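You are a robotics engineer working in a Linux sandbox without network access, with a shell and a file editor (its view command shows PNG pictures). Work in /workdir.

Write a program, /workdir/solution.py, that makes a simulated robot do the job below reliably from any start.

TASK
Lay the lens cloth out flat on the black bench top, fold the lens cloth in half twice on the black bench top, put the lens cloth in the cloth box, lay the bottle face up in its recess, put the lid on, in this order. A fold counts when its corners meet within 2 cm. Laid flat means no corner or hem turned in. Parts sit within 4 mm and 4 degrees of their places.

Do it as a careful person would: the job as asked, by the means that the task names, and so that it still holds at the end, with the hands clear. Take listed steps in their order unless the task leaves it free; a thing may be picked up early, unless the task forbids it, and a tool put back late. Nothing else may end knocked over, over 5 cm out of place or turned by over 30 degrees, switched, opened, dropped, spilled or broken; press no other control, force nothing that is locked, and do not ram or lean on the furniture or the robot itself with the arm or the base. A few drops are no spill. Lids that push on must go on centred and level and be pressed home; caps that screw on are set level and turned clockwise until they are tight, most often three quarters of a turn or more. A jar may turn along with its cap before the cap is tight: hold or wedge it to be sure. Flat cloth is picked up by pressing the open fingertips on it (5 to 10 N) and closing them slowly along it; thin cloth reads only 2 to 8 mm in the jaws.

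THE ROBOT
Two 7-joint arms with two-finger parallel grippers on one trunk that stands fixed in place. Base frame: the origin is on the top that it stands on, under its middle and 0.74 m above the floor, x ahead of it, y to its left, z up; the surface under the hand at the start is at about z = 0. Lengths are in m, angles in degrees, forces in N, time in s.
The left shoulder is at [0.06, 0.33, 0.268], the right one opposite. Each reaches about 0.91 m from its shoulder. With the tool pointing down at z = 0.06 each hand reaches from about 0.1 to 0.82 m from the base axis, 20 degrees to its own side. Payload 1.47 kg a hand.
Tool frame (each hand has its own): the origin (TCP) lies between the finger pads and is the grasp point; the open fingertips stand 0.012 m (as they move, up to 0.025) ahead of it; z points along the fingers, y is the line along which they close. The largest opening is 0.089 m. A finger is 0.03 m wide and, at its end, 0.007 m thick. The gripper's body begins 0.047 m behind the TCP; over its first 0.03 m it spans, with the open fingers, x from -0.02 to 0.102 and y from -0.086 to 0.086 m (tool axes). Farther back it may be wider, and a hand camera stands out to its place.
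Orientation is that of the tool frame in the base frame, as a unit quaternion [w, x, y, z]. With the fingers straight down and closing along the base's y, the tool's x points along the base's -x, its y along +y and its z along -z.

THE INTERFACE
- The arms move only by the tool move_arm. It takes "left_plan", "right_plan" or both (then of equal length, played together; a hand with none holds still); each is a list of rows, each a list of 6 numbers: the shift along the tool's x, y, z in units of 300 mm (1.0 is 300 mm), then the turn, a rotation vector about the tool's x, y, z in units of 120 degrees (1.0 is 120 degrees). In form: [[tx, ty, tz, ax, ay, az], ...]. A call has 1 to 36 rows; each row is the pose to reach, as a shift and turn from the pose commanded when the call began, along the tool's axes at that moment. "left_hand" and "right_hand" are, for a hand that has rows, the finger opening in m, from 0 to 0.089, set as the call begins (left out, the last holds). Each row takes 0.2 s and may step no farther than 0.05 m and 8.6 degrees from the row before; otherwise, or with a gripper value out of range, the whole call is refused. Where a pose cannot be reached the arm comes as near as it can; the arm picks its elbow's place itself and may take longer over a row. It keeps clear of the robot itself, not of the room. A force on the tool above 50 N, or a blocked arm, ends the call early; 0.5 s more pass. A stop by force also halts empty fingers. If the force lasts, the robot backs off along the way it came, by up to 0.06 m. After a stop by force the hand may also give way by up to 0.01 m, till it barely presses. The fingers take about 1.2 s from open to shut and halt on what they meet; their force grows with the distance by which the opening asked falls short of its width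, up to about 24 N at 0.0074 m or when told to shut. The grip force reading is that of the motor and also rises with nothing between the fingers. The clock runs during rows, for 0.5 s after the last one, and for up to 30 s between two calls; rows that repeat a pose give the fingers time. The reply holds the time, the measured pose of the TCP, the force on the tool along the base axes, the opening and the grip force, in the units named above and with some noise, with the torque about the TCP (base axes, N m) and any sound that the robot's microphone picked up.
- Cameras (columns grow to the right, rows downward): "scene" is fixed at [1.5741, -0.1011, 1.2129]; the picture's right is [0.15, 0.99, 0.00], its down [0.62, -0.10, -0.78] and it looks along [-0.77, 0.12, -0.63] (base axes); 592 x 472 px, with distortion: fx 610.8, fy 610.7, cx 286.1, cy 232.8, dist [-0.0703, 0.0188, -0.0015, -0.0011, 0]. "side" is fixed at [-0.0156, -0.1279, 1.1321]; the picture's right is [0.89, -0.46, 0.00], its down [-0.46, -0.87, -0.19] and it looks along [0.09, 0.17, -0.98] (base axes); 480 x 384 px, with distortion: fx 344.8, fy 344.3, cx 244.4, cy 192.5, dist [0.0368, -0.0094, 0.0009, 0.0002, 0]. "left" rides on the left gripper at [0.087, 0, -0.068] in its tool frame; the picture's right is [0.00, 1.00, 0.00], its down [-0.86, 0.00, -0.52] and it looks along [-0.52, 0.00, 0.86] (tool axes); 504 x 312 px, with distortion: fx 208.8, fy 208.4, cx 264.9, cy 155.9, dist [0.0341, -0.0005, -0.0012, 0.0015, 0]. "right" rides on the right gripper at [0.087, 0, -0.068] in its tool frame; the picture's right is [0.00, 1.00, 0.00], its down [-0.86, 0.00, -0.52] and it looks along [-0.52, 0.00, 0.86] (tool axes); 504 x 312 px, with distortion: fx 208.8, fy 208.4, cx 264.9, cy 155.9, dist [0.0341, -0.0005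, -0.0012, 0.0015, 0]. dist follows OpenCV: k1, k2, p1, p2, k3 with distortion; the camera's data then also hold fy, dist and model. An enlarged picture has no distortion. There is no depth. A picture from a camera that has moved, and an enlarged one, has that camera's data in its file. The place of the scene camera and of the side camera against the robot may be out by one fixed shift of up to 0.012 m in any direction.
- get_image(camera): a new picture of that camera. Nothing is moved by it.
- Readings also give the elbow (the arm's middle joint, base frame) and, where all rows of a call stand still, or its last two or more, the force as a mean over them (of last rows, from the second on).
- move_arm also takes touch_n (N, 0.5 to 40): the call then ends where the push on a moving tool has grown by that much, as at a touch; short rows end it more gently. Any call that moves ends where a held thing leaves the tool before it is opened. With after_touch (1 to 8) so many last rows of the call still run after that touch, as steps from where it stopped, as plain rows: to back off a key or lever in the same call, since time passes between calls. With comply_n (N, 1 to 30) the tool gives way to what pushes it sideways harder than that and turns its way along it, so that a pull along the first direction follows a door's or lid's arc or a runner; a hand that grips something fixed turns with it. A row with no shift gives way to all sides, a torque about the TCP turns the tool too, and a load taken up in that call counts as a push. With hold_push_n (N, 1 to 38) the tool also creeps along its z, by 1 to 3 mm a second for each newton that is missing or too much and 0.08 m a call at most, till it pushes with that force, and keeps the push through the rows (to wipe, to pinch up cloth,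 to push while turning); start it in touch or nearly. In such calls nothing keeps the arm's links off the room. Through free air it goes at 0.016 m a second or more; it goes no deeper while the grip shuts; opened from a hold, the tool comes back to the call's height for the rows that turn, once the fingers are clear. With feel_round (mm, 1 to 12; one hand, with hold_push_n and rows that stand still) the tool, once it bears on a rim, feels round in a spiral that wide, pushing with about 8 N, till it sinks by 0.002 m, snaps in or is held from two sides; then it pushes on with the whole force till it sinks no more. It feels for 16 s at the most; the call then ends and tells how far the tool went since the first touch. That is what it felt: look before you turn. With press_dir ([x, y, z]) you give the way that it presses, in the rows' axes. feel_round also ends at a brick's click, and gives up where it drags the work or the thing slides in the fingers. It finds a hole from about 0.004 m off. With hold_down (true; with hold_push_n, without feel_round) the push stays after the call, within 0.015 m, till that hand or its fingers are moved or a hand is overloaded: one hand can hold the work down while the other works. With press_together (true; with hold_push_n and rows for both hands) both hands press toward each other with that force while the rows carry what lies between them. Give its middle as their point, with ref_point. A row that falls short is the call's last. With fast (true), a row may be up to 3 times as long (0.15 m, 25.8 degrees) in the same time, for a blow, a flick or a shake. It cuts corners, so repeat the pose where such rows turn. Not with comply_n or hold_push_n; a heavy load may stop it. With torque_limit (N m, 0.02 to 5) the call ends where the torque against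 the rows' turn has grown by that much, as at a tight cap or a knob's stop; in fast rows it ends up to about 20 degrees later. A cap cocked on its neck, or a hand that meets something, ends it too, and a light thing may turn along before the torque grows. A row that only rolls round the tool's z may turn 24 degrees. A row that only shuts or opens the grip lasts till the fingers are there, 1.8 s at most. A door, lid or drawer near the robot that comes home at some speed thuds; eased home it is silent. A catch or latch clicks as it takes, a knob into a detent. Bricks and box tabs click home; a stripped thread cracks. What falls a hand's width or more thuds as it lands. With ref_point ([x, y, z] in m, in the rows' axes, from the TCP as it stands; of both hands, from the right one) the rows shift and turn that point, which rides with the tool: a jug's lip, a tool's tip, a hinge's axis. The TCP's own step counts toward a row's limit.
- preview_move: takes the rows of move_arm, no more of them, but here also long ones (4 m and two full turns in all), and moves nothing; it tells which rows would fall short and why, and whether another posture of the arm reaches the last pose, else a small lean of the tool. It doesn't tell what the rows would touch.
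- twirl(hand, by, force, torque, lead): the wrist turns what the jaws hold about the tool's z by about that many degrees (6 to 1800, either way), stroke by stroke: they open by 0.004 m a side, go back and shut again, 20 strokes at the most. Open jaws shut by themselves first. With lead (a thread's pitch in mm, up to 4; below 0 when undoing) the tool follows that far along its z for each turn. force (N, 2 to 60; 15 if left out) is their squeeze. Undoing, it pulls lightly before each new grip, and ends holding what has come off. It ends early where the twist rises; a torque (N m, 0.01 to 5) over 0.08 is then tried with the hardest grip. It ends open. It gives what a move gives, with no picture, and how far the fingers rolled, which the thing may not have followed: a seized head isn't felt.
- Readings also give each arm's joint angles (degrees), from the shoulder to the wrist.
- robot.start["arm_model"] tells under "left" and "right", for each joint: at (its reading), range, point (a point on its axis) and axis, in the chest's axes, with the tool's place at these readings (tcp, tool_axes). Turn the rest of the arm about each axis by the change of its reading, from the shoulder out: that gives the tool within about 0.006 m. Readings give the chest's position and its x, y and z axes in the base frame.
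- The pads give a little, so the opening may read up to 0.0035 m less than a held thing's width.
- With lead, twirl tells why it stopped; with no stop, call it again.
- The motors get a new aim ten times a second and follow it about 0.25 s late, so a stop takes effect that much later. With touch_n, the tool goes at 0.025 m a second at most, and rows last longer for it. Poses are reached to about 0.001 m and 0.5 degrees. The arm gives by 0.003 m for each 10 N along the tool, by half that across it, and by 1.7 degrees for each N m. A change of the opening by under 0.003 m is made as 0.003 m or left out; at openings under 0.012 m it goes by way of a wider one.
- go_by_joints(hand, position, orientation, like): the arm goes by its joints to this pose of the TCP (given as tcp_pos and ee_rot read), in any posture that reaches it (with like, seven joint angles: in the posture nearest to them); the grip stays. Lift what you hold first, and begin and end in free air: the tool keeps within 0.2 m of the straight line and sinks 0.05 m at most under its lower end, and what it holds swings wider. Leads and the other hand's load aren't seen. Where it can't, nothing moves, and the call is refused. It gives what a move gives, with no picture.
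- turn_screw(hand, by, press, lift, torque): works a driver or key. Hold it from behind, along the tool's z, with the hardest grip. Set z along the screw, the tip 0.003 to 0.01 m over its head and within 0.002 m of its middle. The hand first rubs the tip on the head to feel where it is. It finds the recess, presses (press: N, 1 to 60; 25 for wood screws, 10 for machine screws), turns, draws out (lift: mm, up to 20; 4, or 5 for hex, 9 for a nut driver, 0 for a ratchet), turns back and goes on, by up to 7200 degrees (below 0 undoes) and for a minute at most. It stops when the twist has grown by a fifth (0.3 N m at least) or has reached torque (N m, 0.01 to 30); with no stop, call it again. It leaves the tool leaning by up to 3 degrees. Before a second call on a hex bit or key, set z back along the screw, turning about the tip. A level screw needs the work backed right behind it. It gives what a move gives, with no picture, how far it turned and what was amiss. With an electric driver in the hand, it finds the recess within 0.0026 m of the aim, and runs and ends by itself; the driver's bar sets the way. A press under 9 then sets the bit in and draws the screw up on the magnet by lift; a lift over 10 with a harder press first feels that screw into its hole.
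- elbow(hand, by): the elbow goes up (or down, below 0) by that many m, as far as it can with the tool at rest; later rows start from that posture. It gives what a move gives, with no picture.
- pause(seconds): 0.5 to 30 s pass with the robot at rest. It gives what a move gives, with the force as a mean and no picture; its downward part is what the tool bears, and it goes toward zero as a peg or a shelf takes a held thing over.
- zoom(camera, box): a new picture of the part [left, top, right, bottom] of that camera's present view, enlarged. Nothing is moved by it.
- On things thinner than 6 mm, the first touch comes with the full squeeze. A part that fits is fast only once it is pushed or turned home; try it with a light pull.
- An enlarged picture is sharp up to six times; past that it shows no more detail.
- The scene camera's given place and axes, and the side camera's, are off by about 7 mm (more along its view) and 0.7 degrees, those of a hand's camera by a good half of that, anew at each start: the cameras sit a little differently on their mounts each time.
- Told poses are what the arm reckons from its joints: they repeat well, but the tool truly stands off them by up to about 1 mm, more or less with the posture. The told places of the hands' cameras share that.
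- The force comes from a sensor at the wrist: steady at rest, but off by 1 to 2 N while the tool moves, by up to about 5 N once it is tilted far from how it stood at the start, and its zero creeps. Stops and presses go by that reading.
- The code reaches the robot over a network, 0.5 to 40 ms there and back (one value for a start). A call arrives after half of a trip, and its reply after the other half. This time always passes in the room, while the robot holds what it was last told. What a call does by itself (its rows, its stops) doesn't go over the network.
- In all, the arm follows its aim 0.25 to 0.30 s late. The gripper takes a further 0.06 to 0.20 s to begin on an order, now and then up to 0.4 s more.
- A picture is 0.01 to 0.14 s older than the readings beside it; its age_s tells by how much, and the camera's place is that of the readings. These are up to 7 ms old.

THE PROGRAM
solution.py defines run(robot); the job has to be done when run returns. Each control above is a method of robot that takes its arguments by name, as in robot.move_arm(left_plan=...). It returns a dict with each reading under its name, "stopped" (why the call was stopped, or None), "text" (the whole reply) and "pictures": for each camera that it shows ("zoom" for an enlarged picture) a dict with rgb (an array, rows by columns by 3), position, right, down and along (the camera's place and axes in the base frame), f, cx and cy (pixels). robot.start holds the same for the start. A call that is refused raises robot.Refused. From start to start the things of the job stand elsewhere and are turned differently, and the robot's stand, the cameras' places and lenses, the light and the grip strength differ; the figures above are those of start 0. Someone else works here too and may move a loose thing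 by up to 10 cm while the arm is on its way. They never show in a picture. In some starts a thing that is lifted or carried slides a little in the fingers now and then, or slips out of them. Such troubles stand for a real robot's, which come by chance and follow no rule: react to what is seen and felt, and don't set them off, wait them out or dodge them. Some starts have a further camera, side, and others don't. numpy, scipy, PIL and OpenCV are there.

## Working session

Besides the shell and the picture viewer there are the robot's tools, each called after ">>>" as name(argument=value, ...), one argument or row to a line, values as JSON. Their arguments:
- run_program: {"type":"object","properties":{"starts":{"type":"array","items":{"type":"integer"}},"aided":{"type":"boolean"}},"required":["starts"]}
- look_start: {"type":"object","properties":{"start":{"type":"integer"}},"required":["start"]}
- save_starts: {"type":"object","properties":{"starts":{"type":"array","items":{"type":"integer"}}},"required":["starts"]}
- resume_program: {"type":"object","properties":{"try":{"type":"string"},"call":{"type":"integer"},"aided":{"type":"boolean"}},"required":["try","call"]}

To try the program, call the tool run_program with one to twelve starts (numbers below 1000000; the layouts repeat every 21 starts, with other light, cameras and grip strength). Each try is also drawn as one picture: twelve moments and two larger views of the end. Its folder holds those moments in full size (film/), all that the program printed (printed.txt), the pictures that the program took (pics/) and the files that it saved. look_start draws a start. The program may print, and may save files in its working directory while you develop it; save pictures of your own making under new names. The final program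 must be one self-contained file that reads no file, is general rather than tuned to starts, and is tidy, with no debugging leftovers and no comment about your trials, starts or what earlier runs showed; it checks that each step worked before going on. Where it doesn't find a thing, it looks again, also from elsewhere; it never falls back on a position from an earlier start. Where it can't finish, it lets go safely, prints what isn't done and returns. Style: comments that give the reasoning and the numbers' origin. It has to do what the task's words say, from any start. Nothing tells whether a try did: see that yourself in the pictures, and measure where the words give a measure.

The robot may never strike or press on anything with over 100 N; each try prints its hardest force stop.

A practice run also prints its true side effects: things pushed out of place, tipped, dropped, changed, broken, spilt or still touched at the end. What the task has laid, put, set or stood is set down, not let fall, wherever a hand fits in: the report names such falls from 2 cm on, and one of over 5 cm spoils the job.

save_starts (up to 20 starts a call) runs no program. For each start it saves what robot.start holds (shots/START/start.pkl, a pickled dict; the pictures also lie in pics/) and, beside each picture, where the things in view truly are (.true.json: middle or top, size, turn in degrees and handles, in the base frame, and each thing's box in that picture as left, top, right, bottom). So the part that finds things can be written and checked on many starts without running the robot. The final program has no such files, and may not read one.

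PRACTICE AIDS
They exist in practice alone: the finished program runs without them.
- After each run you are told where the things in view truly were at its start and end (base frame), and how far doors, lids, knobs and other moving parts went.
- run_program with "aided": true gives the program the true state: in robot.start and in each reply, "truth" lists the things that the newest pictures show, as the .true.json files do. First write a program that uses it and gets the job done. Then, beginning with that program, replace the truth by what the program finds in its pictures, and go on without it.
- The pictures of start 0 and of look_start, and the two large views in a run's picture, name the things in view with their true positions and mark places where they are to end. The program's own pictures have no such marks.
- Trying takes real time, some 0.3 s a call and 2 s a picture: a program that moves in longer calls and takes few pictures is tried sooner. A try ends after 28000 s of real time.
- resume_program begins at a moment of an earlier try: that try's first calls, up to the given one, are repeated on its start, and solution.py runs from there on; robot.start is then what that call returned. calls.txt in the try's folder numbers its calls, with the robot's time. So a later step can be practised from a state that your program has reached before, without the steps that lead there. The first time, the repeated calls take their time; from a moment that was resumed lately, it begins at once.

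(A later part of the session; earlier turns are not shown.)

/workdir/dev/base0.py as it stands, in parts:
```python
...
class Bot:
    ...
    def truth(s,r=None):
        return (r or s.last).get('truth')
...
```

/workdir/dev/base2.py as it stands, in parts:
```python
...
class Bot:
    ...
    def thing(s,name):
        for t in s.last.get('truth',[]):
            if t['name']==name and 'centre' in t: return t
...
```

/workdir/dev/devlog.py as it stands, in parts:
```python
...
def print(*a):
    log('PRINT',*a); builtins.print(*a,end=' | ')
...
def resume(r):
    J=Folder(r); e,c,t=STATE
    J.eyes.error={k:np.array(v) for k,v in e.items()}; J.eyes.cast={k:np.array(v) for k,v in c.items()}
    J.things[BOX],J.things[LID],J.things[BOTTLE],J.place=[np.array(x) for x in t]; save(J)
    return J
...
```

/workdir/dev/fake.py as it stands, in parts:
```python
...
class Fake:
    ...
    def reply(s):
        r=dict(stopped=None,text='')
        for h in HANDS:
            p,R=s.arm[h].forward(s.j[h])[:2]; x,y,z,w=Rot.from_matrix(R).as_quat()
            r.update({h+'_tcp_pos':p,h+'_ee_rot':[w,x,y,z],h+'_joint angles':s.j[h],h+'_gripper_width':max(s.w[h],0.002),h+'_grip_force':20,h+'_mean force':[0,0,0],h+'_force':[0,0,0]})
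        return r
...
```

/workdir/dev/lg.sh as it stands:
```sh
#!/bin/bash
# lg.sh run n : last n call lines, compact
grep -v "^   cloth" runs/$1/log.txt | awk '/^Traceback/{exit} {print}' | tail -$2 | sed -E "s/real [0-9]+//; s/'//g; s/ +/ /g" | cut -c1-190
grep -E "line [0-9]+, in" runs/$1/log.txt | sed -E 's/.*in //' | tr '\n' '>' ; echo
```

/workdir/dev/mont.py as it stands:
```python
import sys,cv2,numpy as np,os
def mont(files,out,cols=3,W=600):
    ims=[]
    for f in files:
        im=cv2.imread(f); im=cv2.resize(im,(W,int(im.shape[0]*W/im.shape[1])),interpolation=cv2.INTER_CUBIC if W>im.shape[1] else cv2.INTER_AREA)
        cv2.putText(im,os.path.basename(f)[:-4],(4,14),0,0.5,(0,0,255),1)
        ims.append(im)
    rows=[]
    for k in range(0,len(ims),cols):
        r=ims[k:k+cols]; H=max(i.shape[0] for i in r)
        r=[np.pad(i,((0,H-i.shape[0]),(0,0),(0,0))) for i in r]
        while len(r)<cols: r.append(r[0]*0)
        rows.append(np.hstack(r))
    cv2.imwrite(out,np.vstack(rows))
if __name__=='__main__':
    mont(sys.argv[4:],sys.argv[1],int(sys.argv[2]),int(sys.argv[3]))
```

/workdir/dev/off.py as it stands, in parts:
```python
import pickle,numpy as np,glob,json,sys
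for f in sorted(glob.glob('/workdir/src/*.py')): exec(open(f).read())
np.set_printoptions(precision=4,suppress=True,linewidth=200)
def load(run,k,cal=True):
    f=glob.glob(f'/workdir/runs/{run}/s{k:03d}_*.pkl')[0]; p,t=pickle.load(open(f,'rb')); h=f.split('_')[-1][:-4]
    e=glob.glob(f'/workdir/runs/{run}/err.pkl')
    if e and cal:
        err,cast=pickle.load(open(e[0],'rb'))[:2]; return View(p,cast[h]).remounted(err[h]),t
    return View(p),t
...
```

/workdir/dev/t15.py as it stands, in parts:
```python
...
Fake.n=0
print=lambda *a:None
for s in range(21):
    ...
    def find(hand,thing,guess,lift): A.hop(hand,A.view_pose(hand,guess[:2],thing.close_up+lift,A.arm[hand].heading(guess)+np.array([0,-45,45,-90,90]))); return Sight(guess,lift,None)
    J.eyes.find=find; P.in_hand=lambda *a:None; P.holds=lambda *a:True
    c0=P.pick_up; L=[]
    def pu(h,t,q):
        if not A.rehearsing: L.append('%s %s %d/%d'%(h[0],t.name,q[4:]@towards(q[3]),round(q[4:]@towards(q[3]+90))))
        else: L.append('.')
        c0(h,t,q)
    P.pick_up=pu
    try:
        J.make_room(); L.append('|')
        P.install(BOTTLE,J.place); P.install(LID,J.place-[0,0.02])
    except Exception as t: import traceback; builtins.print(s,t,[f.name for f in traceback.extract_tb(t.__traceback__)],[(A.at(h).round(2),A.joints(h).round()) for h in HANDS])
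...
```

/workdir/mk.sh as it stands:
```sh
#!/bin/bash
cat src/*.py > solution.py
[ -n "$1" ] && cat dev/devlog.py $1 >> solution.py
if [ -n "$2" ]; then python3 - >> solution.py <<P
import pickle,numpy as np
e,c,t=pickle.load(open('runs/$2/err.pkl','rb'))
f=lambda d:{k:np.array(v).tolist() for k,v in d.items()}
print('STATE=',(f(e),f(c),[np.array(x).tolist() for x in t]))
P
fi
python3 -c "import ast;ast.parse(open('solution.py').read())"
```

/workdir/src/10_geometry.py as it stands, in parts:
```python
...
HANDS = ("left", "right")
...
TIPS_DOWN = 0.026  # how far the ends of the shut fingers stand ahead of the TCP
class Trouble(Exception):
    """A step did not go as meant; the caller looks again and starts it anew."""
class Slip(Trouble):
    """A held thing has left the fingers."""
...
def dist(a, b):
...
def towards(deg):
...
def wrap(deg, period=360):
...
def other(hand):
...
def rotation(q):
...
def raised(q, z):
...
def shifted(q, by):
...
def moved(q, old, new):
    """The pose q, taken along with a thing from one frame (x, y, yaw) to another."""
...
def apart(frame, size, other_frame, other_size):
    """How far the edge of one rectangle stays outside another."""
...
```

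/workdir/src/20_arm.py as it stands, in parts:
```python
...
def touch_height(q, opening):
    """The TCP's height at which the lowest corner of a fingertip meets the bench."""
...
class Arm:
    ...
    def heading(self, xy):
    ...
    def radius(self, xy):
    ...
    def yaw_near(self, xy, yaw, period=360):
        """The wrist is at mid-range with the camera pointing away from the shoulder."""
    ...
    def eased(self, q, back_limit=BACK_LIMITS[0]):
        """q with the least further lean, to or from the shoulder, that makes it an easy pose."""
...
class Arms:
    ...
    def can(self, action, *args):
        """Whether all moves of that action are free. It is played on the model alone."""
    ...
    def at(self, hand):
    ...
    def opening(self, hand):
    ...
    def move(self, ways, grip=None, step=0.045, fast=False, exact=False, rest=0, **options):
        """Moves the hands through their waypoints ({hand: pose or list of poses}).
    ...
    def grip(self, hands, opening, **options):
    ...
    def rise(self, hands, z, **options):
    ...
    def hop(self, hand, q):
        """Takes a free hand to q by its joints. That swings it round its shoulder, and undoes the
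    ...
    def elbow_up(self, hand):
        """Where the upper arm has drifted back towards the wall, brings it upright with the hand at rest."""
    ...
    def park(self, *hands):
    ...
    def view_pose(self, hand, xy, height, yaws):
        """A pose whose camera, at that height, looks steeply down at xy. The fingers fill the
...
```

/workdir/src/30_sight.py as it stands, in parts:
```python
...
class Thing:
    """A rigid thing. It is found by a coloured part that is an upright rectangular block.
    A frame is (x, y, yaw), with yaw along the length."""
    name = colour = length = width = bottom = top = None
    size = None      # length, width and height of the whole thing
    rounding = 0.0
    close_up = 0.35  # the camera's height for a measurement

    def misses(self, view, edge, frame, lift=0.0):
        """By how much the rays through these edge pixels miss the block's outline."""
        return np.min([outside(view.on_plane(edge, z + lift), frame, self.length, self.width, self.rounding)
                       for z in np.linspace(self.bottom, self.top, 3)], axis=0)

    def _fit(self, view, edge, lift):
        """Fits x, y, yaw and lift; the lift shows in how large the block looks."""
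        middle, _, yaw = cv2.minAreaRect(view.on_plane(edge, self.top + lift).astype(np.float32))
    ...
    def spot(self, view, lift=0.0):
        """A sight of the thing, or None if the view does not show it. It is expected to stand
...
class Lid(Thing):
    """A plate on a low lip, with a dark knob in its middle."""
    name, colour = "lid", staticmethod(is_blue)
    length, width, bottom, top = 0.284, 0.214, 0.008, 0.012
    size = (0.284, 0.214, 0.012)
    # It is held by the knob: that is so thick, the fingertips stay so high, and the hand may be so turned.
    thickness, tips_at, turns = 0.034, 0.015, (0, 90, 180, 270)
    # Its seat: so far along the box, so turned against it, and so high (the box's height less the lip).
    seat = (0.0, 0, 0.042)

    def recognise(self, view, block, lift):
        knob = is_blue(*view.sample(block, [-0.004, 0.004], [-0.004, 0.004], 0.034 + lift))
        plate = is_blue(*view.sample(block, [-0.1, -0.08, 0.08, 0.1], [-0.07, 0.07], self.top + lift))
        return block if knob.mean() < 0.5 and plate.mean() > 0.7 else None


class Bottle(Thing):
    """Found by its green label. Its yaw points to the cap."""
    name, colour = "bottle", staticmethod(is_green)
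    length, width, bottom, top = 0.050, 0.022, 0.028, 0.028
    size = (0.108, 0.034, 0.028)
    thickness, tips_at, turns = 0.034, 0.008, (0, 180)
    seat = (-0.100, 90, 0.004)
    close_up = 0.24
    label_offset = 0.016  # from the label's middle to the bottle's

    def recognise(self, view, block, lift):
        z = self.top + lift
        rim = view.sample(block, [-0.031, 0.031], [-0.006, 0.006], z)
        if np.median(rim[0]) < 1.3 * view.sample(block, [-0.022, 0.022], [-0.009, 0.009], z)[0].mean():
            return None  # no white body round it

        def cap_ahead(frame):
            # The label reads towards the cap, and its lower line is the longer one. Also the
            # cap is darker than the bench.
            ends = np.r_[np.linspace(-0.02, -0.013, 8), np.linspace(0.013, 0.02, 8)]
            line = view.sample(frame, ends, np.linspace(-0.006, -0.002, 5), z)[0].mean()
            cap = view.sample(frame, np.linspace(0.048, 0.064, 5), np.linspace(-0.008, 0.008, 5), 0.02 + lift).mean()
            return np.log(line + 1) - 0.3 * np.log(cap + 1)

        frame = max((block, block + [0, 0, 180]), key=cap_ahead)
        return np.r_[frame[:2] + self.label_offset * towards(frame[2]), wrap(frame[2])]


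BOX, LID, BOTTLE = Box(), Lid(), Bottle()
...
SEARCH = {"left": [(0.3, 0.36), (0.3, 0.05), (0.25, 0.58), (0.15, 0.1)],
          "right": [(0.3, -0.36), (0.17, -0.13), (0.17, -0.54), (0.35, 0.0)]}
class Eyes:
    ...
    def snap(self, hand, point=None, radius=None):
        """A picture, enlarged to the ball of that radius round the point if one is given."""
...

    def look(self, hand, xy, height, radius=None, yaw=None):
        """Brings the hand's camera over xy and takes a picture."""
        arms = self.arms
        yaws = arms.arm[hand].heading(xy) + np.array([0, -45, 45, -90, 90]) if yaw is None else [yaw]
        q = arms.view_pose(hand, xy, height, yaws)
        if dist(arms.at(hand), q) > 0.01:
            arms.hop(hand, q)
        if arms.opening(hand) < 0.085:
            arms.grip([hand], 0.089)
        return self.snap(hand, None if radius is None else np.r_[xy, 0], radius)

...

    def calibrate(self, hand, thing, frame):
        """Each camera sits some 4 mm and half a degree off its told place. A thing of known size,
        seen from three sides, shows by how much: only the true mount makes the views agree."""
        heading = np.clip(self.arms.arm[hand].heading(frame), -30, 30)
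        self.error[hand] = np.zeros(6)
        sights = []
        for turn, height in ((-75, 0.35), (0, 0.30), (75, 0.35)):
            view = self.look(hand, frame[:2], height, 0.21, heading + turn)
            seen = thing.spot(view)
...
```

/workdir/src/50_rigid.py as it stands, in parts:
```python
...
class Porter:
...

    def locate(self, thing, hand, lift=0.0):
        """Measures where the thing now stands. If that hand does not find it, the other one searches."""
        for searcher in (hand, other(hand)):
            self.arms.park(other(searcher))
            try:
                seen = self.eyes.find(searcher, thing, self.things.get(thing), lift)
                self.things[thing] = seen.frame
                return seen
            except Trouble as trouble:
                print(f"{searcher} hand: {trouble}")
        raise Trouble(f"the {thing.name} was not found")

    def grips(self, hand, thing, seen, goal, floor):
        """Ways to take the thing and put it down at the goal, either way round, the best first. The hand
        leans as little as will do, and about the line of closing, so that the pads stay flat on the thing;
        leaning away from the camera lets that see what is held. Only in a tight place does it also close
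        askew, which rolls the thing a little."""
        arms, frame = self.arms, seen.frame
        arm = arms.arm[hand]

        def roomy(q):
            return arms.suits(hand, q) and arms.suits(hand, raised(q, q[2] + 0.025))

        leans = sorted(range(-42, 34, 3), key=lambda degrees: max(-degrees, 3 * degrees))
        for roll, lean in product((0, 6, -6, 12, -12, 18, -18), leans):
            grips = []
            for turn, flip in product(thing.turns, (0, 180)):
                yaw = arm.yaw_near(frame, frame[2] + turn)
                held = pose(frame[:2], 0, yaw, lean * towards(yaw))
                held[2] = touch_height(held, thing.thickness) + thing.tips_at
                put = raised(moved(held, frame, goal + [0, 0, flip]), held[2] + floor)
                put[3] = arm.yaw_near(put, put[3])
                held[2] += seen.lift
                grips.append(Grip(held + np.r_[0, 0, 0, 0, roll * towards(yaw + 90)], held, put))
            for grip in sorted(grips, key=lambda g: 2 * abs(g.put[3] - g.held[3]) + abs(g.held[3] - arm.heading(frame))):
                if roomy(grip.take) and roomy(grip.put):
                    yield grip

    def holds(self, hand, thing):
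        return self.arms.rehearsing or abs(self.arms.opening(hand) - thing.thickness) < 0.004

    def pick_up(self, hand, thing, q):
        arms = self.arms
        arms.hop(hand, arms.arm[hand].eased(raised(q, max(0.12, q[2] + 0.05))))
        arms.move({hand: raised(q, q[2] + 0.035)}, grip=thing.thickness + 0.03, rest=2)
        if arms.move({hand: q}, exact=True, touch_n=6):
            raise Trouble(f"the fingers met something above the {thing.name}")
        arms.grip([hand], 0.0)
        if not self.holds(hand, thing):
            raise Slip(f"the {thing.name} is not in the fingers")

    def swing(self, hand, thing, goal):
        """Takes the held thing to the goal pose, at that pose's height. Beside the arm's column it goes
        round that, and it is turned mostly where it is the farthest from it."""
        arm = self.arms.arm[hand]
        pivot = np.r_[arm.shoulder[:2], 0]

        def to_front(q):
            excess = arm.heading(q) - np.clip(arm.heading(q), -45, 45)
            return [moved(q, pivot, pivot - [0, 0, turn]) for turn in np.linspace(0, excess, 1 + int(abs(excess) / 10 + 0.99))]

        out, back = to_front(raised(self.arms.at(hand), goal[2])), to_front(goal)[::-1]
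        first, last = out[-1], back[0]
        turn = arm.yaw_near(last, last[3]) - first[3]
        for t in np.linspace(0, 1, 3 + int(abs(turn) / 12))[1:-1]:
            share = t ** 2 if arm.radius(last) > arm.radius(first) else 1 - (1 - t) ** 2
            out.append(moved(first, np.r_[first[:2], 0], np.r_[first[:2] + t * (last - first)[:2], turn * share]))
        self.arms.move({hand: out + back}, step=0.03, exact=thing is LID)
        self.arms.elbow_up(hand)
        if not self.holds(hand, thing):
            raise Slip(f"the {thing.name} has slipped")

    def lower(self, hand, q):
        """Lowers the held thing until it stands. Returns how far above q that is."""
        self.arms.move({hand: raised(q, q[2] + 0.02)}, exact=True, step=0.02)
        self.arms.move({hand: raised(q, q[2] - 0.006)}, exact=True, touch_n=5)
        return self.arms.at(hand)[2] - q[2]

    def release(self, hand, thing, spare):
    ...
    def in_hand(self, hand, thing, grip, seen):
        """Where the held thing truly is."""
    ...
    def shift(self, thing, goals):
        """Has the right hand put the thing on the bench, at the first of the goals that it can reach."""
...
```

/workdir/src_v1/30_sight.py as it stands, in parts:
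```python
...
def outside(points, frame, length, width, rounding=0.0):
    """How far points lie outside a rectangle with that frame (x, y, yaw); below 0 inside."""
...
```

```bash
cd /workdir && dev/lg.sh 048_start2 75 | cut -c1-260; grep "held thing" runs/048_start2/log.txt | head -2; ls runs/048_start2/*.png
```

```text
 right [ 0.348 0.041 0.037 89.751 0.379 24.002] F [1.3, 0.6, 1.0] w 0.0341 28.3 j [69, 31, -13, 107, -6, 62, -29]
 !! ["stopped in row 1 (right hand): the force on the tool changed by as much as was asked; the commanded pose now lies on the rows line, as far along as the tool got"]
[#14 479s ] move_arm {right_plan: 1, right_hand: 0.046}
 right [ 0.348 0.04 0.037 89.751 0.379 24.002] F [1.3, 0.2, 0.5] w 0.0459 0.1 j [69, 31, -13, 107, -6, 62, -29]
[#15 480s ] move_arm {right_plan: 1}
 right [ 0.348 0.04 0.062 89.751 0.134 24.082] F [1.7, 0.7, 0.3] w 0.0459 0.1 j [69, 28, -13, 107, -7, 65, -28]
[#16 480s ] move_arm {right_plan: 2}
 right [ 0.348 0.04 0.135 89.751 -0.029 24.082] F [1.7, -0.2, -0.2] w 0.0459 0.1 j [69, 22, -13, 103, -8, 75, -29]
[#17 483s ] go_by_joints {}
 right [ 0.419 -0.45 0.26 -0.115 -0. -0.115] F [0.7, 0.1, 0.0] w 0.0459 0.1 j [-16, -18, -2, 130, 0, 68, -17]
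[#18 484s ] go_by_joints {}
 left [ 0.396 0.391 0.291 11.376 6.124 -0.196] F [-0.4, -0.4, -0.6] w 0.0887 0.2 j [-10, -21, 1, 126, 0, 80, 1]
[#19 484s ] zoom {camera: left, box: [150, 8, 379, 236]}
[#20 486s ] go_by_joints {}
 left [ 0.318 0.07 0.15 -45.195 -12.118 11.896] F [-0.6, -0.4, -0.7] w 0.0887 0.1 j [45, -24, 0, 160, 0, 26, 0]
[#21 486s ] zoom {camera: left, box: [188, 46, 341, 199]}
[#22 490s ] go_by_joints {}
 left [ 0.348 0.041 0.12 -90.426 0.216 35.998] F [-0.7, -0.3, -0.7] w 0.0887 0.1 j [65, -10, -28, 152, 62, 26, -108]
[#23 491s ] move_arm {left_plan: 4, left_hand: 0.064}
 left [ 0.347 0.041 0.069 -90.341 0.107 35.896] F [-0.7, -0.6, -0.6] w 0.0639 0.1 j [67, 1, -29, 150, 82, 28, -126]
[#24 493s ] move_arm {left_plan: 1, touch_n: 6}
 left [ 0.348 0.04 0.034 -90.426 0.216 35.998] F [-0.7, -0.4, -0.4] w 0.0639 0.0 j [66, 9, -28, 148, 93, 31, -137]
[#25 494s ] move_arm {left_plan: 1, left_hand: 0.0}
 left [ 0.347 0.04 0.034 -90.426 0.216 35.998] F [-0.8, -0.5, -0.2] w 0.0341 28.0 j [66, 9, -28, 148, 93, 31, -137]
[#26 495s ] move_arm {left_plan: 1}
 left [ 0.347 0.04 0.054 -90.426 0.216 35.998] F [-0.5, -0.6, -1.2] w 0.0341 28.1 j [66, 4, -28, 149, 87, 29, -131]
[#27 495s ] zoom {camera: left, box: [171, 137, 358, 312]}
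PRINT in hand [-0. 0.001 -0.321 0.001]
[#28 500s ] move_arm {left_plan: 20}
 left [ 0.206 0.381 0.095 -90.261 13.278 40.686] F [-0.8, -0.5, -1.4] w 0.0341 28.7 j [11, -29, -60, 161, -2, 71, -125]
[#29 501s ] elbow {by: 0.1}
 left [ 0.207 0.381 0.096 -90.261 13.362 40.608] F [-0.6, -0.7, -1.2] w 0.0341 27.6 j [-14, -18, -31, 161, 10, 72, -139]
 !! [left hand out of reach, approached as far as the arm can: row 1]
[#30 502s ] move_arm {left_plan: 2}
 left [ 0.205 0.38 0.06 -90.085 0.191 35.921] F [-0.7, -0.7, -1.4] w 0.0341 28.0 j [-19, -25, -35, 172, 10, 57, -145]
[#31 502s ] zoom {camera: left, box: [171, 137, 358, 312]}
PRINT in hand [-0. 0.002 0.119 -0.004]
[#32 502s ] move_arm {left_plan: 1}
 left [ 0.205 0.38 0.06 -90.256 -0.331 36.153] F [-0.6, -0.5, -1.3] w 0.0341 28.0 j [-19, -25, -35, 172, 10, 57, -146]
[#33 504s ] move_arm {left_plan: 1, touch_n: 5}
 left [ 0.205 0.38 0.043 -90.426 0.051 35.844] F [-0.6, -0.5, -1.3] w 0.0341 27.5 j [-16, -20, -37, 172, 13, 52, -149]
 !! ["stopped in row 1 (left hand): the force on the tool changed by as much as was asked; the commanded pose now lies on the rows line, as far along as the tool got"]
PRINT high 0.003112135118741685 33
[#34 505s ] move_arm {left_plan: 1, left_hand: 0.04}
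 left [ 0.206 0.381 0.043 -90.341 0.024 35.82 ] F [-0.6, -0.5, -0.5] w 0.04 0.1 j [-15, -20, -37, 172, 13, 52, -149]
[#35 506s ] move_arm {left_plan: 1}
 left [ 0.206 0.381 0.069 -90.341 -0.058 35.743] F [-0.5, -0.4, -0.6] w 0.04 0.0 j [-20, -28, -35, 172, 8, 59, -144]
[#36 507s ] move_arm {left_plan: 2}
 left [ 0.206 0.381 0.135 -90.434 12.002 39.983] F [-0.9, -0.6, -0.5] w 0.04 0.0 j [-17, -27, -30, 159, 8, 80, -134]
[#37 508s ] go_by_joints {}
 left [ 0.224 0.441 0.152 -70.762 5.958 23.937] F [-0.9, -0.7, -0.6] w 0.04 0.0 j [-24, -34, -22, 158, 1, 74, -112]
[#38 510s ] move_arm {left_plan: 1, left_hand: 0.089}
 left [ 0.224 0.441 0.152 -70.762 5.826 23.755] F [-0.7, -0.6, -0.6] w 0.0887 0.0 j [-24, -34, -22, 158, 1, 74, -112]
[#39 510s ] zoom {camera: left, box: [191, 48, 339, 196]}
PRINT seated [ -0. 0.001 -180.115] -0.0008167135973595157
{name: cleaner bottle, centre: [0.205, 0.383, 0.018], size: [0.108, 0.034, 0.028], yaw: -90.0, tilt: 0, foot_top_z: [0.004, 0.032]} {name: cloth box, centre: [0.305, 0.38, 0.025], size: [0.2
PRINT 39
[#40 512s ] go_by_joints {}
 left [ 0.42 0.45 0.26 0. -0.115 0.115] F [-0.7, -0.4, -0.6] w 0.0887 0.0 j [-18, -18, 0, 130, 0, 68, -18]
[#41 513s ] go_by_joints {}
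 right [ 0.385 -0.422 0.282 -15.742 -0.211 0.145] F [0.4, -0.1, 0.6] w 0.0459 0.0 j [-15, -27, 0, 134, 0, 73, 0]
[#42 515s ] move_arm {right_plan: 1, right_hand: 0.089}
 right [ 0.386 -0.422 0.282 -15.742 -0.325 0.161] F [0.0, -0.2, 0.6] w 0.0887 0.1 j [-15, -27, 0, 134, 0, 73, 0]
[#43 515s ] zoom {camera: right, box: [143, 2, 385, 244]}
[#44 516s ] go_by_joints {}
 right [ 0.333 -0.407 0.12 -3.551 0.222 -0.236] F [0.0, 0.0, 0.5] w 0.0883 0.0 j [-13, -27, -2, 162, -1, 45, -11]
[#45 517s ] move_arm {right_plan: 3, right_hand: 0.064}
 right [ 0.334 -0.407 0.076 -2.979 -0.112 0.117] F [-0.2, 0.1, 0.0] w 0.0635 0.0 j [-13, -19, -3, 165, -1, 34, -11]
[#46 519s ] move_arm {right_plan: 1, touch_n: 6}
 right [ 0.333 -0.407 0.041 -3.666 -0.111 0.118] F [-0.4, 0.0, 1.0] w 0.0635 0.1 j [-13, -11, -3, 166, -1, 24, -11]
[#47 521s ] move_arm {right_plan: 1, right_hand: 0.0}
 right [ 0.333 -0.407 0.041 -3.666 -0.111 0.118] F [-0.6, 0.2, 1.3] w 0.0335 27.7 j [-13, -11, -3, 166, -1, 24, -11]
[#48 523s ] move_arm {right_plan: 18}
 right [ 0.35 -0.266 0.086 -3.666 -0.107 0.233] F [0.2, -0.1, 0.3] w 0.0 15.1 j [0, -19, 13, 162, 6, 36, 11]
 !! [stopped in row 8 (right hand): the held thing left the tool; the commanded pose is now the measured one]
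run>main>install>shift>carry>_to_bench>swing>move>_play>
   !! ['stopped in row 8 (right hand): the held thing left the tool; the commanded pose is now the measured one']
<run_path>.Slip: stopped in row 8 (right hand): the held thing left the tool; the commanded pose is now the measured one
runs/048_start2/film.png
runs/048_start2/s006_right.png
runs/048_start2/s019_left.png
runs/048_start2/s021_left.png
runs/048_start2/s027_left.png
runs/048_start2/s031_left.png
runs/048_start2/s039_left.png
runs/048_start2/s043_right.png
```

```bash
cd /workdir && python3 dev/mont.py tmp/m.png 3 420 runs/048_start2/s027_left.png runs/048_start2/s031_left.png runs/048_start2/s039_left.png
```

```text
(no output)
```

View /workdir/tmp/m.png

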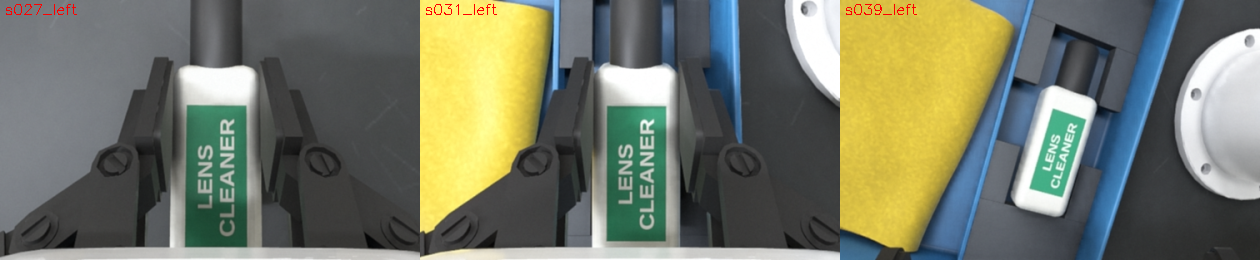

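```bash
cd /workdir && python3 - <<'E'
exec(open('dev/off.py').read())
v,t=load('048_start2',27,False)
col=v.rgb[:,[20,130,400,480]].mean(2)
for c in range(4):
    r=int(np.argmax(np.diff(col[-40:,c])))+len(col)-40; print(r,(r-v.middle[1])/v.f)
print(v.rgb.shape,(len(col)-v.middle[1])/v.f)
E
cat > dev/r2.py <<'E'
def main(r):
    J=resume(r); A=J.arms; P=J.porter; E=J.eyes
    A.grip(['right'],0.089); A.rise(HANDS,0.135); J.things[LID]=np.array([0.34,-0.33,0]); J.things[BOTTLE]=np.array([0.205,0.38,90])
    P.shift(LID,[np.r_[J.place-[0,0.02],0]]); print('shifted',r.n)
    box=P.locate(BOX,'left').frame; seen=P.locate(LID,'left'); del J.things[BOX],J.things[LID],J.things[BOTTLE]
    g=next(P.grips('left',LID,seen,box,0.042)); P.pick_up('left',LID,g.take); A.rise(['left'],g.held[2]+0.02,exact=True)
    P.in_hand('left',LID,g,seen)
    P.swing('left',LID,raised(g.put,g.put[2]+0.018)); print('over',r.n)
    for off in ((0,0,0),(0.0015,0,0),(0.003,0,0),(-0.003,0,0),(0,0.003,0),(0,-0.003,0),(0,0,1.2),(0,0,-1.2)):
        q=moved(g.put,box,box+off); h=P.lower('left',q); E.snap('left'); t=r.truth['box lid']; b=r.truth['cloth box']
        print(off,'high %.4f'%h,t['centre'],t['yaw'],t['tilt'],b['centre'][:2],b['yaw'],A.now['left_torque'])
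        A.rise(['left'],q[2]+0.02,exact=True)
E
./mk.sh dev/r2.py 024_start2
```

```text
304 0.7148913619501855
297 0.6963434022257552
297 0.6963434022257552
300 0.7042925278219396
(313, 504, 3) 0.7387387387387389
```

>>> resume_program(
  try="048_start2",
  call=335,
  aided=true,
)

```text
start 2: the program ran to its end; ended at 590 s after 65 calls; force stops 0; side effects: cloth lid is still touched; picture: runs/049_start2/film.png
truly, at the start (base frame, m): lens cloth middle [0.244, 0.02, 0.02], its own corners [[0.269, -0.047, 0.001], [0.246, 0.034, 0.001], [0.214, 0.162, 0.001], [0.307, 0.046, 0.001]], 20% lying open; black bench top top [0.165, 0.03, 0.0], turned 90.0 degrees; cloth box top [0.343, 0.38, 0.004], turned 90.0 degrees; cleaner bottle middle [0.023, -0.206, 0.014], turned -93.0 degrees; box lid middle [0.331, -0.409, 0.019], turned 87.0 degrees; cloth box middle [0.305, 0.38, 0.025], turned 90.0 degrees
truly, at the end (base frame, m): lens cloth middle [0.339, 0.396, 0.008], its own corners [[0.425, 0.462, 0.005], [0.422, 0.461, 0.007], [0.427, 0.449, 0.013], [0.418, 0.455, 0.012]], 27% lying open; black bench top top [0.165, 0.03, 0.0], turned 90.0 degrees; cloth box top [0.344, 0.377, 0.004], turned 90.0 degrees; cleaner bottle middle [0.316, 0.094, 0.014], turned -80.0 degrees; box lid middle [0.305, 0.375, 0.083], turned 89.0 degrees; cloth box middle [0.306, 0.377, 0.025], turned 90.0 degrees; yellow lead plug middle [0.253, 0.764, 0.006], turned 90.0 degrees; yellow test lead middle [0.373, 0.786, 0.003]; yellow lead plug middle [0.253, 0.808, 0.006], turned 90.0 degrees
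shifted 20 | in hand None | over 33 | (0, 0, 0) high -0.0008 [0.305, 0.374, 0.061] 90.0 0 [0.305, 0.375] 90.0 [0.04, -0.09, 0.04] | (0.0015, 0, 0) high -0.0011 [0.306, 0.375, 0.061] 90.0 0 [0.306, 0.375] 90.0 [0.0, 0.09, 0.06] | (0.003, 0, 0) high -0.0010 [0.308, 0.374, 0.061] 90.0 0 [0.308, 0.375] 90.0 [-0.02, -0.1, 0.01] | (-0.003, 0, 0) high 0.0027 [0.301, 0.374, 0.065] 90.0 2 [0.308, 0.375] 90.0 [0.02, -0.07, 0.01] | (0, 0.003, 0) high 0.0026 [0.305, 0.378, 0.065] 90.0 2 [0.309, 0.377] 90.0 [0.0, -0.12, 0.02] | (0, -0.003, 0) high 0.0047 [0.305, 0.372, 0.068] 90.0 2 [0.307, 0.377] 91.0 [0.03, -0.08, 0.01] | (0, 0, 1.2) high -0.0020 [0.305, 0.375, 0.061] 91.0 0 [0.305, 0.375] 91.0 [-0.02, -0.08, 0.02] | (0, 0, -1.2) high 0.0019 [0.305, 0.375, 0.065] 89.0 2 [0.306, 0.377] 90.0 [-0.04, -0.1, 0.02] |
```

```bash
cd /workdir && cat > dev/r3.py <<'E'
def main(r):
    J=resume(r); A=J.arms; P=J.porter; E=J.eyes; J.things.clear()
    E.snap('left'); t=r.truth['box lid']; b=r.truth['cloth box']; print(t['centre'],b['centre'],A.opening('left'))
    q0=A.at('left'); q0[2]-=0.018; q0[4:]=(q0[4:]/3).round()*3
    for off in ((0,0,0),(0.005,0,0),(-0.005,0,0),(0,0.005,0),(0,-0.005,0),(0.012,0,0),(0,0.012,0),(0.005,-0.005,0),(0,0,2.5)):
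        E.snap('left'); t=r.truth['box lid']; b=r.truth['cloth box']
        q=A.at('left'); q[2]=q0[2]; q[4:]=q0[4:]
        q=moved(q,np.r_[t['centre'][:2],t['yaw']],np.r_[b['centre'][:2],b['yaw']]+off)
        A.move({'left':raised(q,q[2]+0.02)},exact=True,rest=2); F0=np.array(A.now['left_force']); T0=np.array(A.now['left_torque'])
        h=P.lower('left',q)
        down=rotation(q).inv().apply([0,0,-1])
        A.grip(['left'],None,rest=4,hold_push_n=6,press_dir=list(down)); F=A.now['left_force']-F0; T=A.now['left_torque']-T0
        h2=A.at('left')[2]-q[2]
        E.snap('left'); t=r.truth['box lid']; b=r.truth['cloth box']
        print(off,'high %.4f %.4f'%(h,h2),'rel',np.subtract(t['centre'],b['centre']),t['tilt'],'F',F,'p',np.array([-T[1],T[0]])/max(F[2],1),'\n')
        A.rise(['left'],q[2]+0.02,exact=True)
E
./mk.sh dev/r3.py 024_start2
```

```text
(no output)
```

>>> resume_program(
  try="049_start2",
  call=368,
  aided=true,
)

```text
start 2: the program ran to its end; ended at 618 s after 66 calls; force stops 0; side effects: cloth lid is still touched; picture: runs/050_start2/film.png
truly, at the start (base frame, m): lens cloth middle [0.244, 0.02, 0.02], its own corners [[0.269, -0.047, 0.001], [0.246, 0.034, 0.001], [0.214, 0.162, 0.001], [0.307, 0.046, 0.001]], 20% lying open; black bench top top [0.165, 0.03, 0.0], turned 90.0 degrees; cloth box top [0.343, 0.38, 0.004], turned 90.0 degrees; cleaner bottle middle [0.023, -0.206, 0.014], turned -93.0 degrees; box lid middle [0.331, -0.409, 0.019], turned 87.0 degrees; cloth box middle [0.305, 0.38, 0.025], turned 90.0 degrees
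truly, at the end (base frame, m): lens cloth middle [0.334, 0.399, 0.008], its own corners [[0.421, 0.464, 0.005], [0.417, 0.463, 0.007], [0.422, 0.451, 0.013], [0.413, 0.457, 0.012]], 27% lying open; black bench top top [0.165, 0.03, 0.0], turned 90.0 degrees; cloth box top [0.338, 0.38, 0.004], turned 90.0 degrees; cleaner bottle middle [0.316, 0.094, 0.014], turned -80.0 degrees; box lid middle [0.298, 0.38, 0.079], turned 92.0 degrees; cloth box middle [0.3, 0.381, 0.025], turned 90.0 degrees; yellow lead plug middle [0.253, 0.808, 0.006], turned 90.0 degrees
[0.304, 0.376, 0.079] [0.305, 0.38, 0.025] 0.0341 | (0, 0, 0) high 0.0000 0.0000 rel [0.    0.001 0.036] 0 F [ 0.5 -0.6  6. ] p [0.023 0.   ] 
 | (0.005, 0, 0) high 0.0058 0.0040 rel [0.006 0.001 0.04 ] 2 F [-0.2  0.5  5.8] p [ 0.047 -0.005] 
 | (-0.005, 0, 0) high -0.0007 -0.0007 rel [-0.001  0.     0.036] 0 F [-0.4 -0.6  6.1] p [-0.074 -0.005] 
 | (0, 0.005, 0) high 0.0035 0.0034 rel [0.    0.006 0.04 ] 2 F [-0.6 -1.   8.6] p [-0.028 -0.003] 
 | (0, -0.005, 0) high 0.0035 0.0032 rel [ 0.    -0.004  0.04 ] 2 F [-0.5 -1.1  5.9] p [0.019 0.012] 
 | (0.012, 0, 0) high 0.0035 0.0030 rel [0.014 0.    0.04 ] 2 F [0.5 0.  5.7] p [0.049 0.004] 
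 | (0, 0.012, 0) high 0.0031 0.0027 rel [0.    0.012 0.04 ] 2 F [-0.5 -0.7  7.2] p [-0.065 -0.01 ] 
 | (0.005, -0.005, 0) high 0.0066 0.0066 rel [ 0.005 -0.006  0.044] 0 F [-1.8 -1.   7. ] p [ 0.003 -0.007] 
 | (0, 0, 2.5) high 0.0066 0.0063 rel [0.    0.    0.044] 0 F [-0.2  0.   7.9] p [-0.038  0.001] 
 |
```

```bash
cd /workdir && python3 - <<'E'
p='src/30_sight.py'; s=open(p).read()
old=s[s.index('    def look(self, hand, xy'):s.index('    def calibrate(')]
new='''    def look(self, hand, xy, height, radius, *yaws):
        """Brings the hand's camera over xy, with one of these yaws if any are given, and takes a picture."""
        arms = self.arms
        q = arms.view_pose(hand, xy, height, yaws or arms.arm[hand].heading(xy) + np.array([0, -45, 45, -90, 90]))
        if dist(arms.at(hand), q) > 0.01:
            arms.hop(hand, q)
        if arms.opening(hand) < 0.085:
            arms.grip([hand], 0.089)
        return self.snap(hand, np.r_[xy, 0], radius)

    def find(self, hand, thing, guess=None, lift=0.0):
        """A sight of the thing from close by. Where it is not at the guess, the hand looks over
        its part of the bench from several places."""
        for place in [None] + SEARCH[hand]:
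            try:
                if place is not None:
                    seen = thing.spot(self.look(hand, np.array(place), 0.42, 0.3))
                    guess, lift = (None, 0.0) if seen is None else seen[:2]
                for _ in range(3 if guess is not None else 0):
                    # Turned sideways the hand can look straight down, so that the box does not show under its lid.
                    yaws = self.arms.arm[hand].heading(guess) + np.array([-90, 90]) if lift > 0.03 else []
                    seen = thing.spot(self.look(hand, guess[:2], thing.close_up + lift, 0.55 * thing.length + 0.06, *yaws), lift)
                    if seen is None:
                        break
                    if dist(seen.frame[:2], guess[:2]) < 0.03:
                        return seen
                    guess, lift = seen[:2]
            except Trouble as trouble:
                print(f"looking for the {thing.name}: {trouble}")
        raise Trouble(f"the {thing.name} is not to be seen")

'''
s=s.replace(old,new)
open(p,'w').write(s)

p='src/50_rigid.py'; s=open(p).read()
old=s[s.index('    def locate(self'):s.index('    def grips(')]
new='''    def at_box(self, frame):
        return BOX in self.things and outside(frame[None, :2], self.things[BOX], *BOX.size[:2])[0] < 0.02

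    def locate(self, thing, hand):
        """Measures where the thing now stands. If that hand does not find it, the other one searches."""
        guess = self.things.get(thing)
        lift = thing.seat[2] if guess is not None and self.at_box(guess) else 0.0
        for searcher in (hand, other(hand)):
            self.arms.park(other(searcher))
            try:
                seen = self.eyes.find(searcher, thing, guess, lift)
                self.things[thing] = seen.frame
                return seen
            except Trouble as trouble:
                print(f"{searcher} hand: {trouble}")
        raise Trouble(f"the {thing.name} was not found")

'''
s=s.replace(old,new)
s=s[:s.index('    def holds(self, hand, thing):')]+'''    def holds(self, hand, thing):
        return self.arms.rehearsing or abs(self.arms.opening(hand) - thing.thickness) < 0.004

    def pick_up(self, hand, thing, q, spare):
        """Closes the fingers on the thing, coming down with that much to spare between them."""
        arms = self.arms
        arms.hop(hand, arms.arm[hand].eased(raised(q, max(0.12, q[2] + 0.05))))
        arms.move({hand: raised(q, q[2] + 0.045)}, grip=thing.thickness + spare, rest=4)
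        if arms.move({hand: [raised(q, q[2] + 0.025), q]}, touch_n=6):
            raise Trouble(f"the fingers met something above the {thing.name}")
        arms.grip([hand], 0.0)
        if not self.holds(hand, thing):
            raise Slip(f"the {thing.name} is not in the fingers")

    def swing(self, hand, thing, goal):
        """Takes the held thing to the goal pose, at that pose's height. Beside the arm's column it goes
        round that, and it is turned mostly where it is the farthest from it."""
        arm = self.arms.arm[hand]
        pivot = np.r_[arm.shoulder[:2], 0]

        def to_front(q):
            excess = arm.heading(q) - np.clip(arm.heading(q), -45, 45)
            return [moved(q, pivot, pivot - [0, 0, turn]) for turn in np.linspace(0, excess, 1 + int(abs(excess) / 10 + 0.99))]

        out, back = to_front(raised(self.arms.at(hand), goal[2])), to_front(goal)[::-1]
        first, last = out[-1], back[0]
        turn = arm.yaw_near(last, last[3]) - first[3]
        for t in np.linspace(0, 1, 3 + int(abs(turn) / 12))[1:-1]:
            share = t ** 2 if arm.radius(last) > arm.radius(first) else 1 - (1 - t) ** 2
            out.append(moved(first, np.r_[first[:2], 0], np.r_[first[:2] + t * (last - first)[:2], turn * share]))
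        self.arms.move({hand: out + back}, step=0.03, exact=thing is LID)
        self.arms.elbow_up(hand)
        if not self.holds(hand, thing):
            raise Slip(f"the {thing.name} has slipped")

    def lower(self, hand, q):
        """Lowers the held thing until it stands. Returns how far above q that is."""
        self.arms.move({hand: raised(q, q[2] + 0.02)}, exact=True, step=0.02)
        self.arms.move({hand: raised(q, q[2] - 0.006)}, exact=True, touch_n=5)
        return self.arms.at(hand)[2] - q[2]

    def seat(self, hand, thing, q):
        """Lowers the thing into its seat, which has some 3 mm of play. If it comes to stand high,
        on a rim, the hand tries 4 mm to each side, and stays where it got the lowest."""
        heights = {}
        for along, across in sorted(product((0, 0.004, -0.004), repeat=2), key=lambda step: np.hypot(*step)):
            offset = tuple(along * towards(q[3]) + across * towards(q[3] + 90))
            heights[offset] = self.lower(hand, shifted(q, offset))
            print("high", round(heights[offset], 4))
            if heights[offset] < thing.seated_within:
                return
            self.arms.rise([hand], q[2] + 0.02, exact=True)
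        self.lower(hand, shifted(q, min(heights, key=heights.get)))

    def release(self, hand, thing, spare):
        self.arms.grip([hand], thing.thickness + spare)
        self.arms.move({hand: raised(self.arms.at(hand), self.arms.at(hand)[2] + 0.02)})
        self.arms.rise([hand], 0.135)

    def _transfer(self, hand, thing, grip, from_box, to_box):
        arms = self.arms
        upright = touch_height(grip.held, thing.thickness) + thing.tips_at  # the TCP's height with the thing on the bench
        height = max(upright + (BOX.top + 0.01 if from_box or to_box else 0.045), grip.held[2] + 0.015)
        self.pick_up(hand, thing, grip.take, thing.spare_in_box if from_box else 0.03)
        self.swing(hand, thing, raised(grip.put, height))
        if to_box:
            self.seat(hand, thing, grip.put)
        else:
            self.lower(hand, grip.put)
        if to_box and thing is LID:
            arms.grip([hand], 0.0, rest=4, hold_push_n=15, press_dir=list(arms.frame(hand)[1].inv().apply([0, 0, -1])))
        self.release(hand, thing, thing.spare_in_box if to_box else 0.012)

    def carry(self, hand, thing, seen, goals):
        """Takes the thing to the first of the goals for which all moves are free."""
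        arms = self.arms
        arms.park(other(hand))
        from_box, to_box = self.at_box(seen.frame), self.at_box(goals[0])
        seen = seen._replace(lift=seen.lift if from_box or seen.lift > 0.004 else 0.0)
        worked_on = {t: self.things.pop(t) for t in [thing] + [BOX] * int(from_box or to_box)}
        try:
            for goal in goals:
                for grip in islice(self.grips(hand, thing, seen, goal, thing.seat[2] * to_box), 8):
                    if arms.can(self._transfer, hand, thing, grip, from_box, to_box):
                        try:
                            self._transfer(hand, thing, grip, from_box, to_box)
                        finally:
                            worked_on[thing] = np.r_[arms.at(hand)[:2], goal[2]]
                            self._empty(hand, thing)
                        return
            raise Trouble(f"the {hand} hand has no free way with the {thing.name}")
        finally:
            self.things.update(worked_on)

    def _empty(self, hand, thing):
        """After a mishap: sets down what the hand still holds, right where it is, and clears the hand away."""
        arms = self.arms
        if arms.now[hand + "_grip_force"] > 5:
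            if self.holds(hand, thing):
                arms.move({hand: raised(arms.at(hand), TIPS_DOWN)}, touch_n=5)
            self.release(hand, thing, thing.spare_in_box)
        arms.rise([hand], 0.135)

    def shift(self, thing, goals):
        """Has the nearer hand put the thing on the bench, unless it is there already."""
        for _ in range(4):
            try:
                seen = self.locate(thing, self._nearer_hand(thing))
                if seen.lift < 0.004 and any(dist(seen.frame[:2], goal[:2]) < 0.02 and abs(wrap(seen.frame[2] - goal[2], 180)) < 10
                                             for goal in goals):
                    return
                return self.carry(self._nearer_hand(thing), thing, seen, goals)
            except Trouble as trouble:
                print(f"moving the {thing.name}: {trouble}")
        raise Trouble(f"the {thing.name} could not be moved")

    def _nearer_hand(self, thing):
        return "left" if self.things[thing][1] > 0 or self.at_box(self.things[thing]) else "right"

    def install(self, thing, middle, off=(0, 0, 0)):
        """Puts the thing on its seat at the box. Only the left hand reaches that from every start, so the
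        thing first goes to the middle of the bench; there it also gets its turn."""
        along, turn, floor = thing.seat
        for _ in range(6):
            try:
                self.shift(thing, self._free_spots(thing, np.r_[middle, self.things[BOX][2] + turn]))
                box = self.locate(BOX, "left").frame
                goal = np.r_[box[:2] + along * towards(box[2]), box[2] + turn] + off
                self.carry("left", thing, self.locate(thing, "left"), [goal])
                seen = self.locate(thing, "left")
                print("seated", seen.frame - goal, seen.lift - floor)
                if seen.lift - floor < thing.seated_within and dist(seen.frame[:2], goal[:2]) < 0.012:
                    return
                print(f"the {thing.name} is not in its seat")
            except Trouble as trouble:
                print(f"placing the {thing.name}: {trouble}")
        raise Trouble(f"the {thing.name} would not go into its seat")

    def _free_spots(self, thing, wanted):
        spots = [wanted + [x, y, 0] for y in (0, -0.04, 0.04, -0.1, 0.1) for x in (0, -0.04)]
        return [spot for spot in spots if all(apart(spot, thing.size, frame, t.size) > 0.03
                                              for t, frame in self.things.items() if t is not thing)] or [wanted]


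'''
open(p,'w').write(s)
p='src/30_sight.py'; s=open(p).read()
s=s.replace('''    seat = (0.0, 0, 0.042)
''','''    seat = (0.0, 0, 0.042)
    seated_within = 0.002  # with one side of its lip on the box's rim it stands 4 mm high
    spare_in_box = 0.02
''').replace('''    seat = (-0.100, 90, 0.004)
''','''    seat = (-0.100, 90, 0.004)
    seated_within = 0.004  # with one end on the foam it stands 7 mm high
    spare_in_box = 0.007   # the box's walls leave the fingers no more
''').replace('''    rounding = 0.0
''','''    rounding = 0.0
    seat = (0.0, 0, 0.0)
''')
open(p,'w').write(s)
E
sed -i 's/P.in_hand=lambda \*a:None; //; s/def pu(h,t,q):/def pu(h,t,q,sp):/; s/c0(h,t,q)/c0(h,t,q,sp)/' dev/t15.py
sed -i 's/^print=lambda \*a:None/print=lambda *a:builtins.print(*a) if a[0] not in ("high","seated") else None/' dev/t15.py
sed -i "s/P.install(BOTTLE,J.place); P.install/P.install(BOTTLE,J.place); del J.things[BOTTLE]; P.install/" dev/t15.py
sed -i "s/h+'_grip_force':20/h+'_grip_force':20*(s.w[h]<0.003)/" dev/fake.py
python3 dev/t15.py
```

```text
0 . r lid 0/0 | . r bottle -18/0 . l bottle -6/0 . r lid 0/0 . l lid 0/0 1.5s
1 . r lid 0/0 | . r bottle -12/0 . l bottle -36/0 . r lid 0/0 . l lid -18/0 2.1s
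2 | . r bottle 24/0 . l bottle -36/0 . r lid 0/0 . l lid -18/0 2.1s
3 . r lid 0/0 | . r bottle 0/0 . l bottle -6/0 . r lid 0/0 . l lid 0/0 1.1s
4 . r bottle 3/0 . r lid 0/0 | . r bottle 2/0 . l bottle 0/0 . r lid 0/0 . l lid 0/0 1.6s
5 . r bottle 15/0 | . r bottle 15/0 . l bottle -36/0 . r lid 0/0 . l lid -18/0 2.5s
6 . r bottle 3/0 . r lid 0/0 | . r bottle 2/0 . l bottle 0/0 . r lid 0/0 . l lid 0/0 1.5s
7 | . r bottle 0/0 . l bottle -6/0 . r lid 0/0 . l lid 0/0 1.3s
8 . r lid -6/0 | . r bottle -24/0 . l bottle -36/0 . r lid 0/0 . l lid -18/0 2.8s
9 . r lid 0/0 | . r bottle 0/0 . l bottle -36/0 . r lid 0/0 . l lid -18/0 2.6s
10 | . r bottle -15/0 . l bottle -6/0 . r lid 0/0 . l lid 0/0 1.6s
11 . . . r bottle 21/0 . r lid 0/0 | . . . r bottle -24/0 . l bottle -24/0 . r lid 0/0 . l lid -9/0 4.0s
12 . r lid 0/0 | . . . r bottle -18/0 . l bottle -6/0 . r lid 0/0 . l lid 0/0 2.1s
13 | . r bottle 9/0 . l bottle -36/0 . r lid 0/0 . l lid -18/0 2.4s
14 | . r bottle 15/0 . l bottle -36/0 . r lid 0/0 . l lid -18/0 2.7s
15 | . r bottle 0/0 . l bottle -6/0 . r lid 0/0 . l lid 0/0 1.4s
16 . r bottle 29/0 . r lid 0/0 | . r bottle 15/0 . l bottle -36/0 . r lid 0/0 . l lid -18/0 3.0s
17 . r lid 0/0 | . r bottle -6/0 . l bottle -6/0 . r lid 0/0 . l lid 0/0 1.7s
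18 | . r bottle 0/0 . l bottle -6/0 . r lid 0/0 . l lid 0/0 1.4s
19 | . r bottle -9/0 . l bottle -36/0 . r lid -3/0 . l lid -18/0 2.8s
20 | . r bottle 0/0 . l bottle -6/0 . r lid 0/0 . l lid 0/0 1.5s
```

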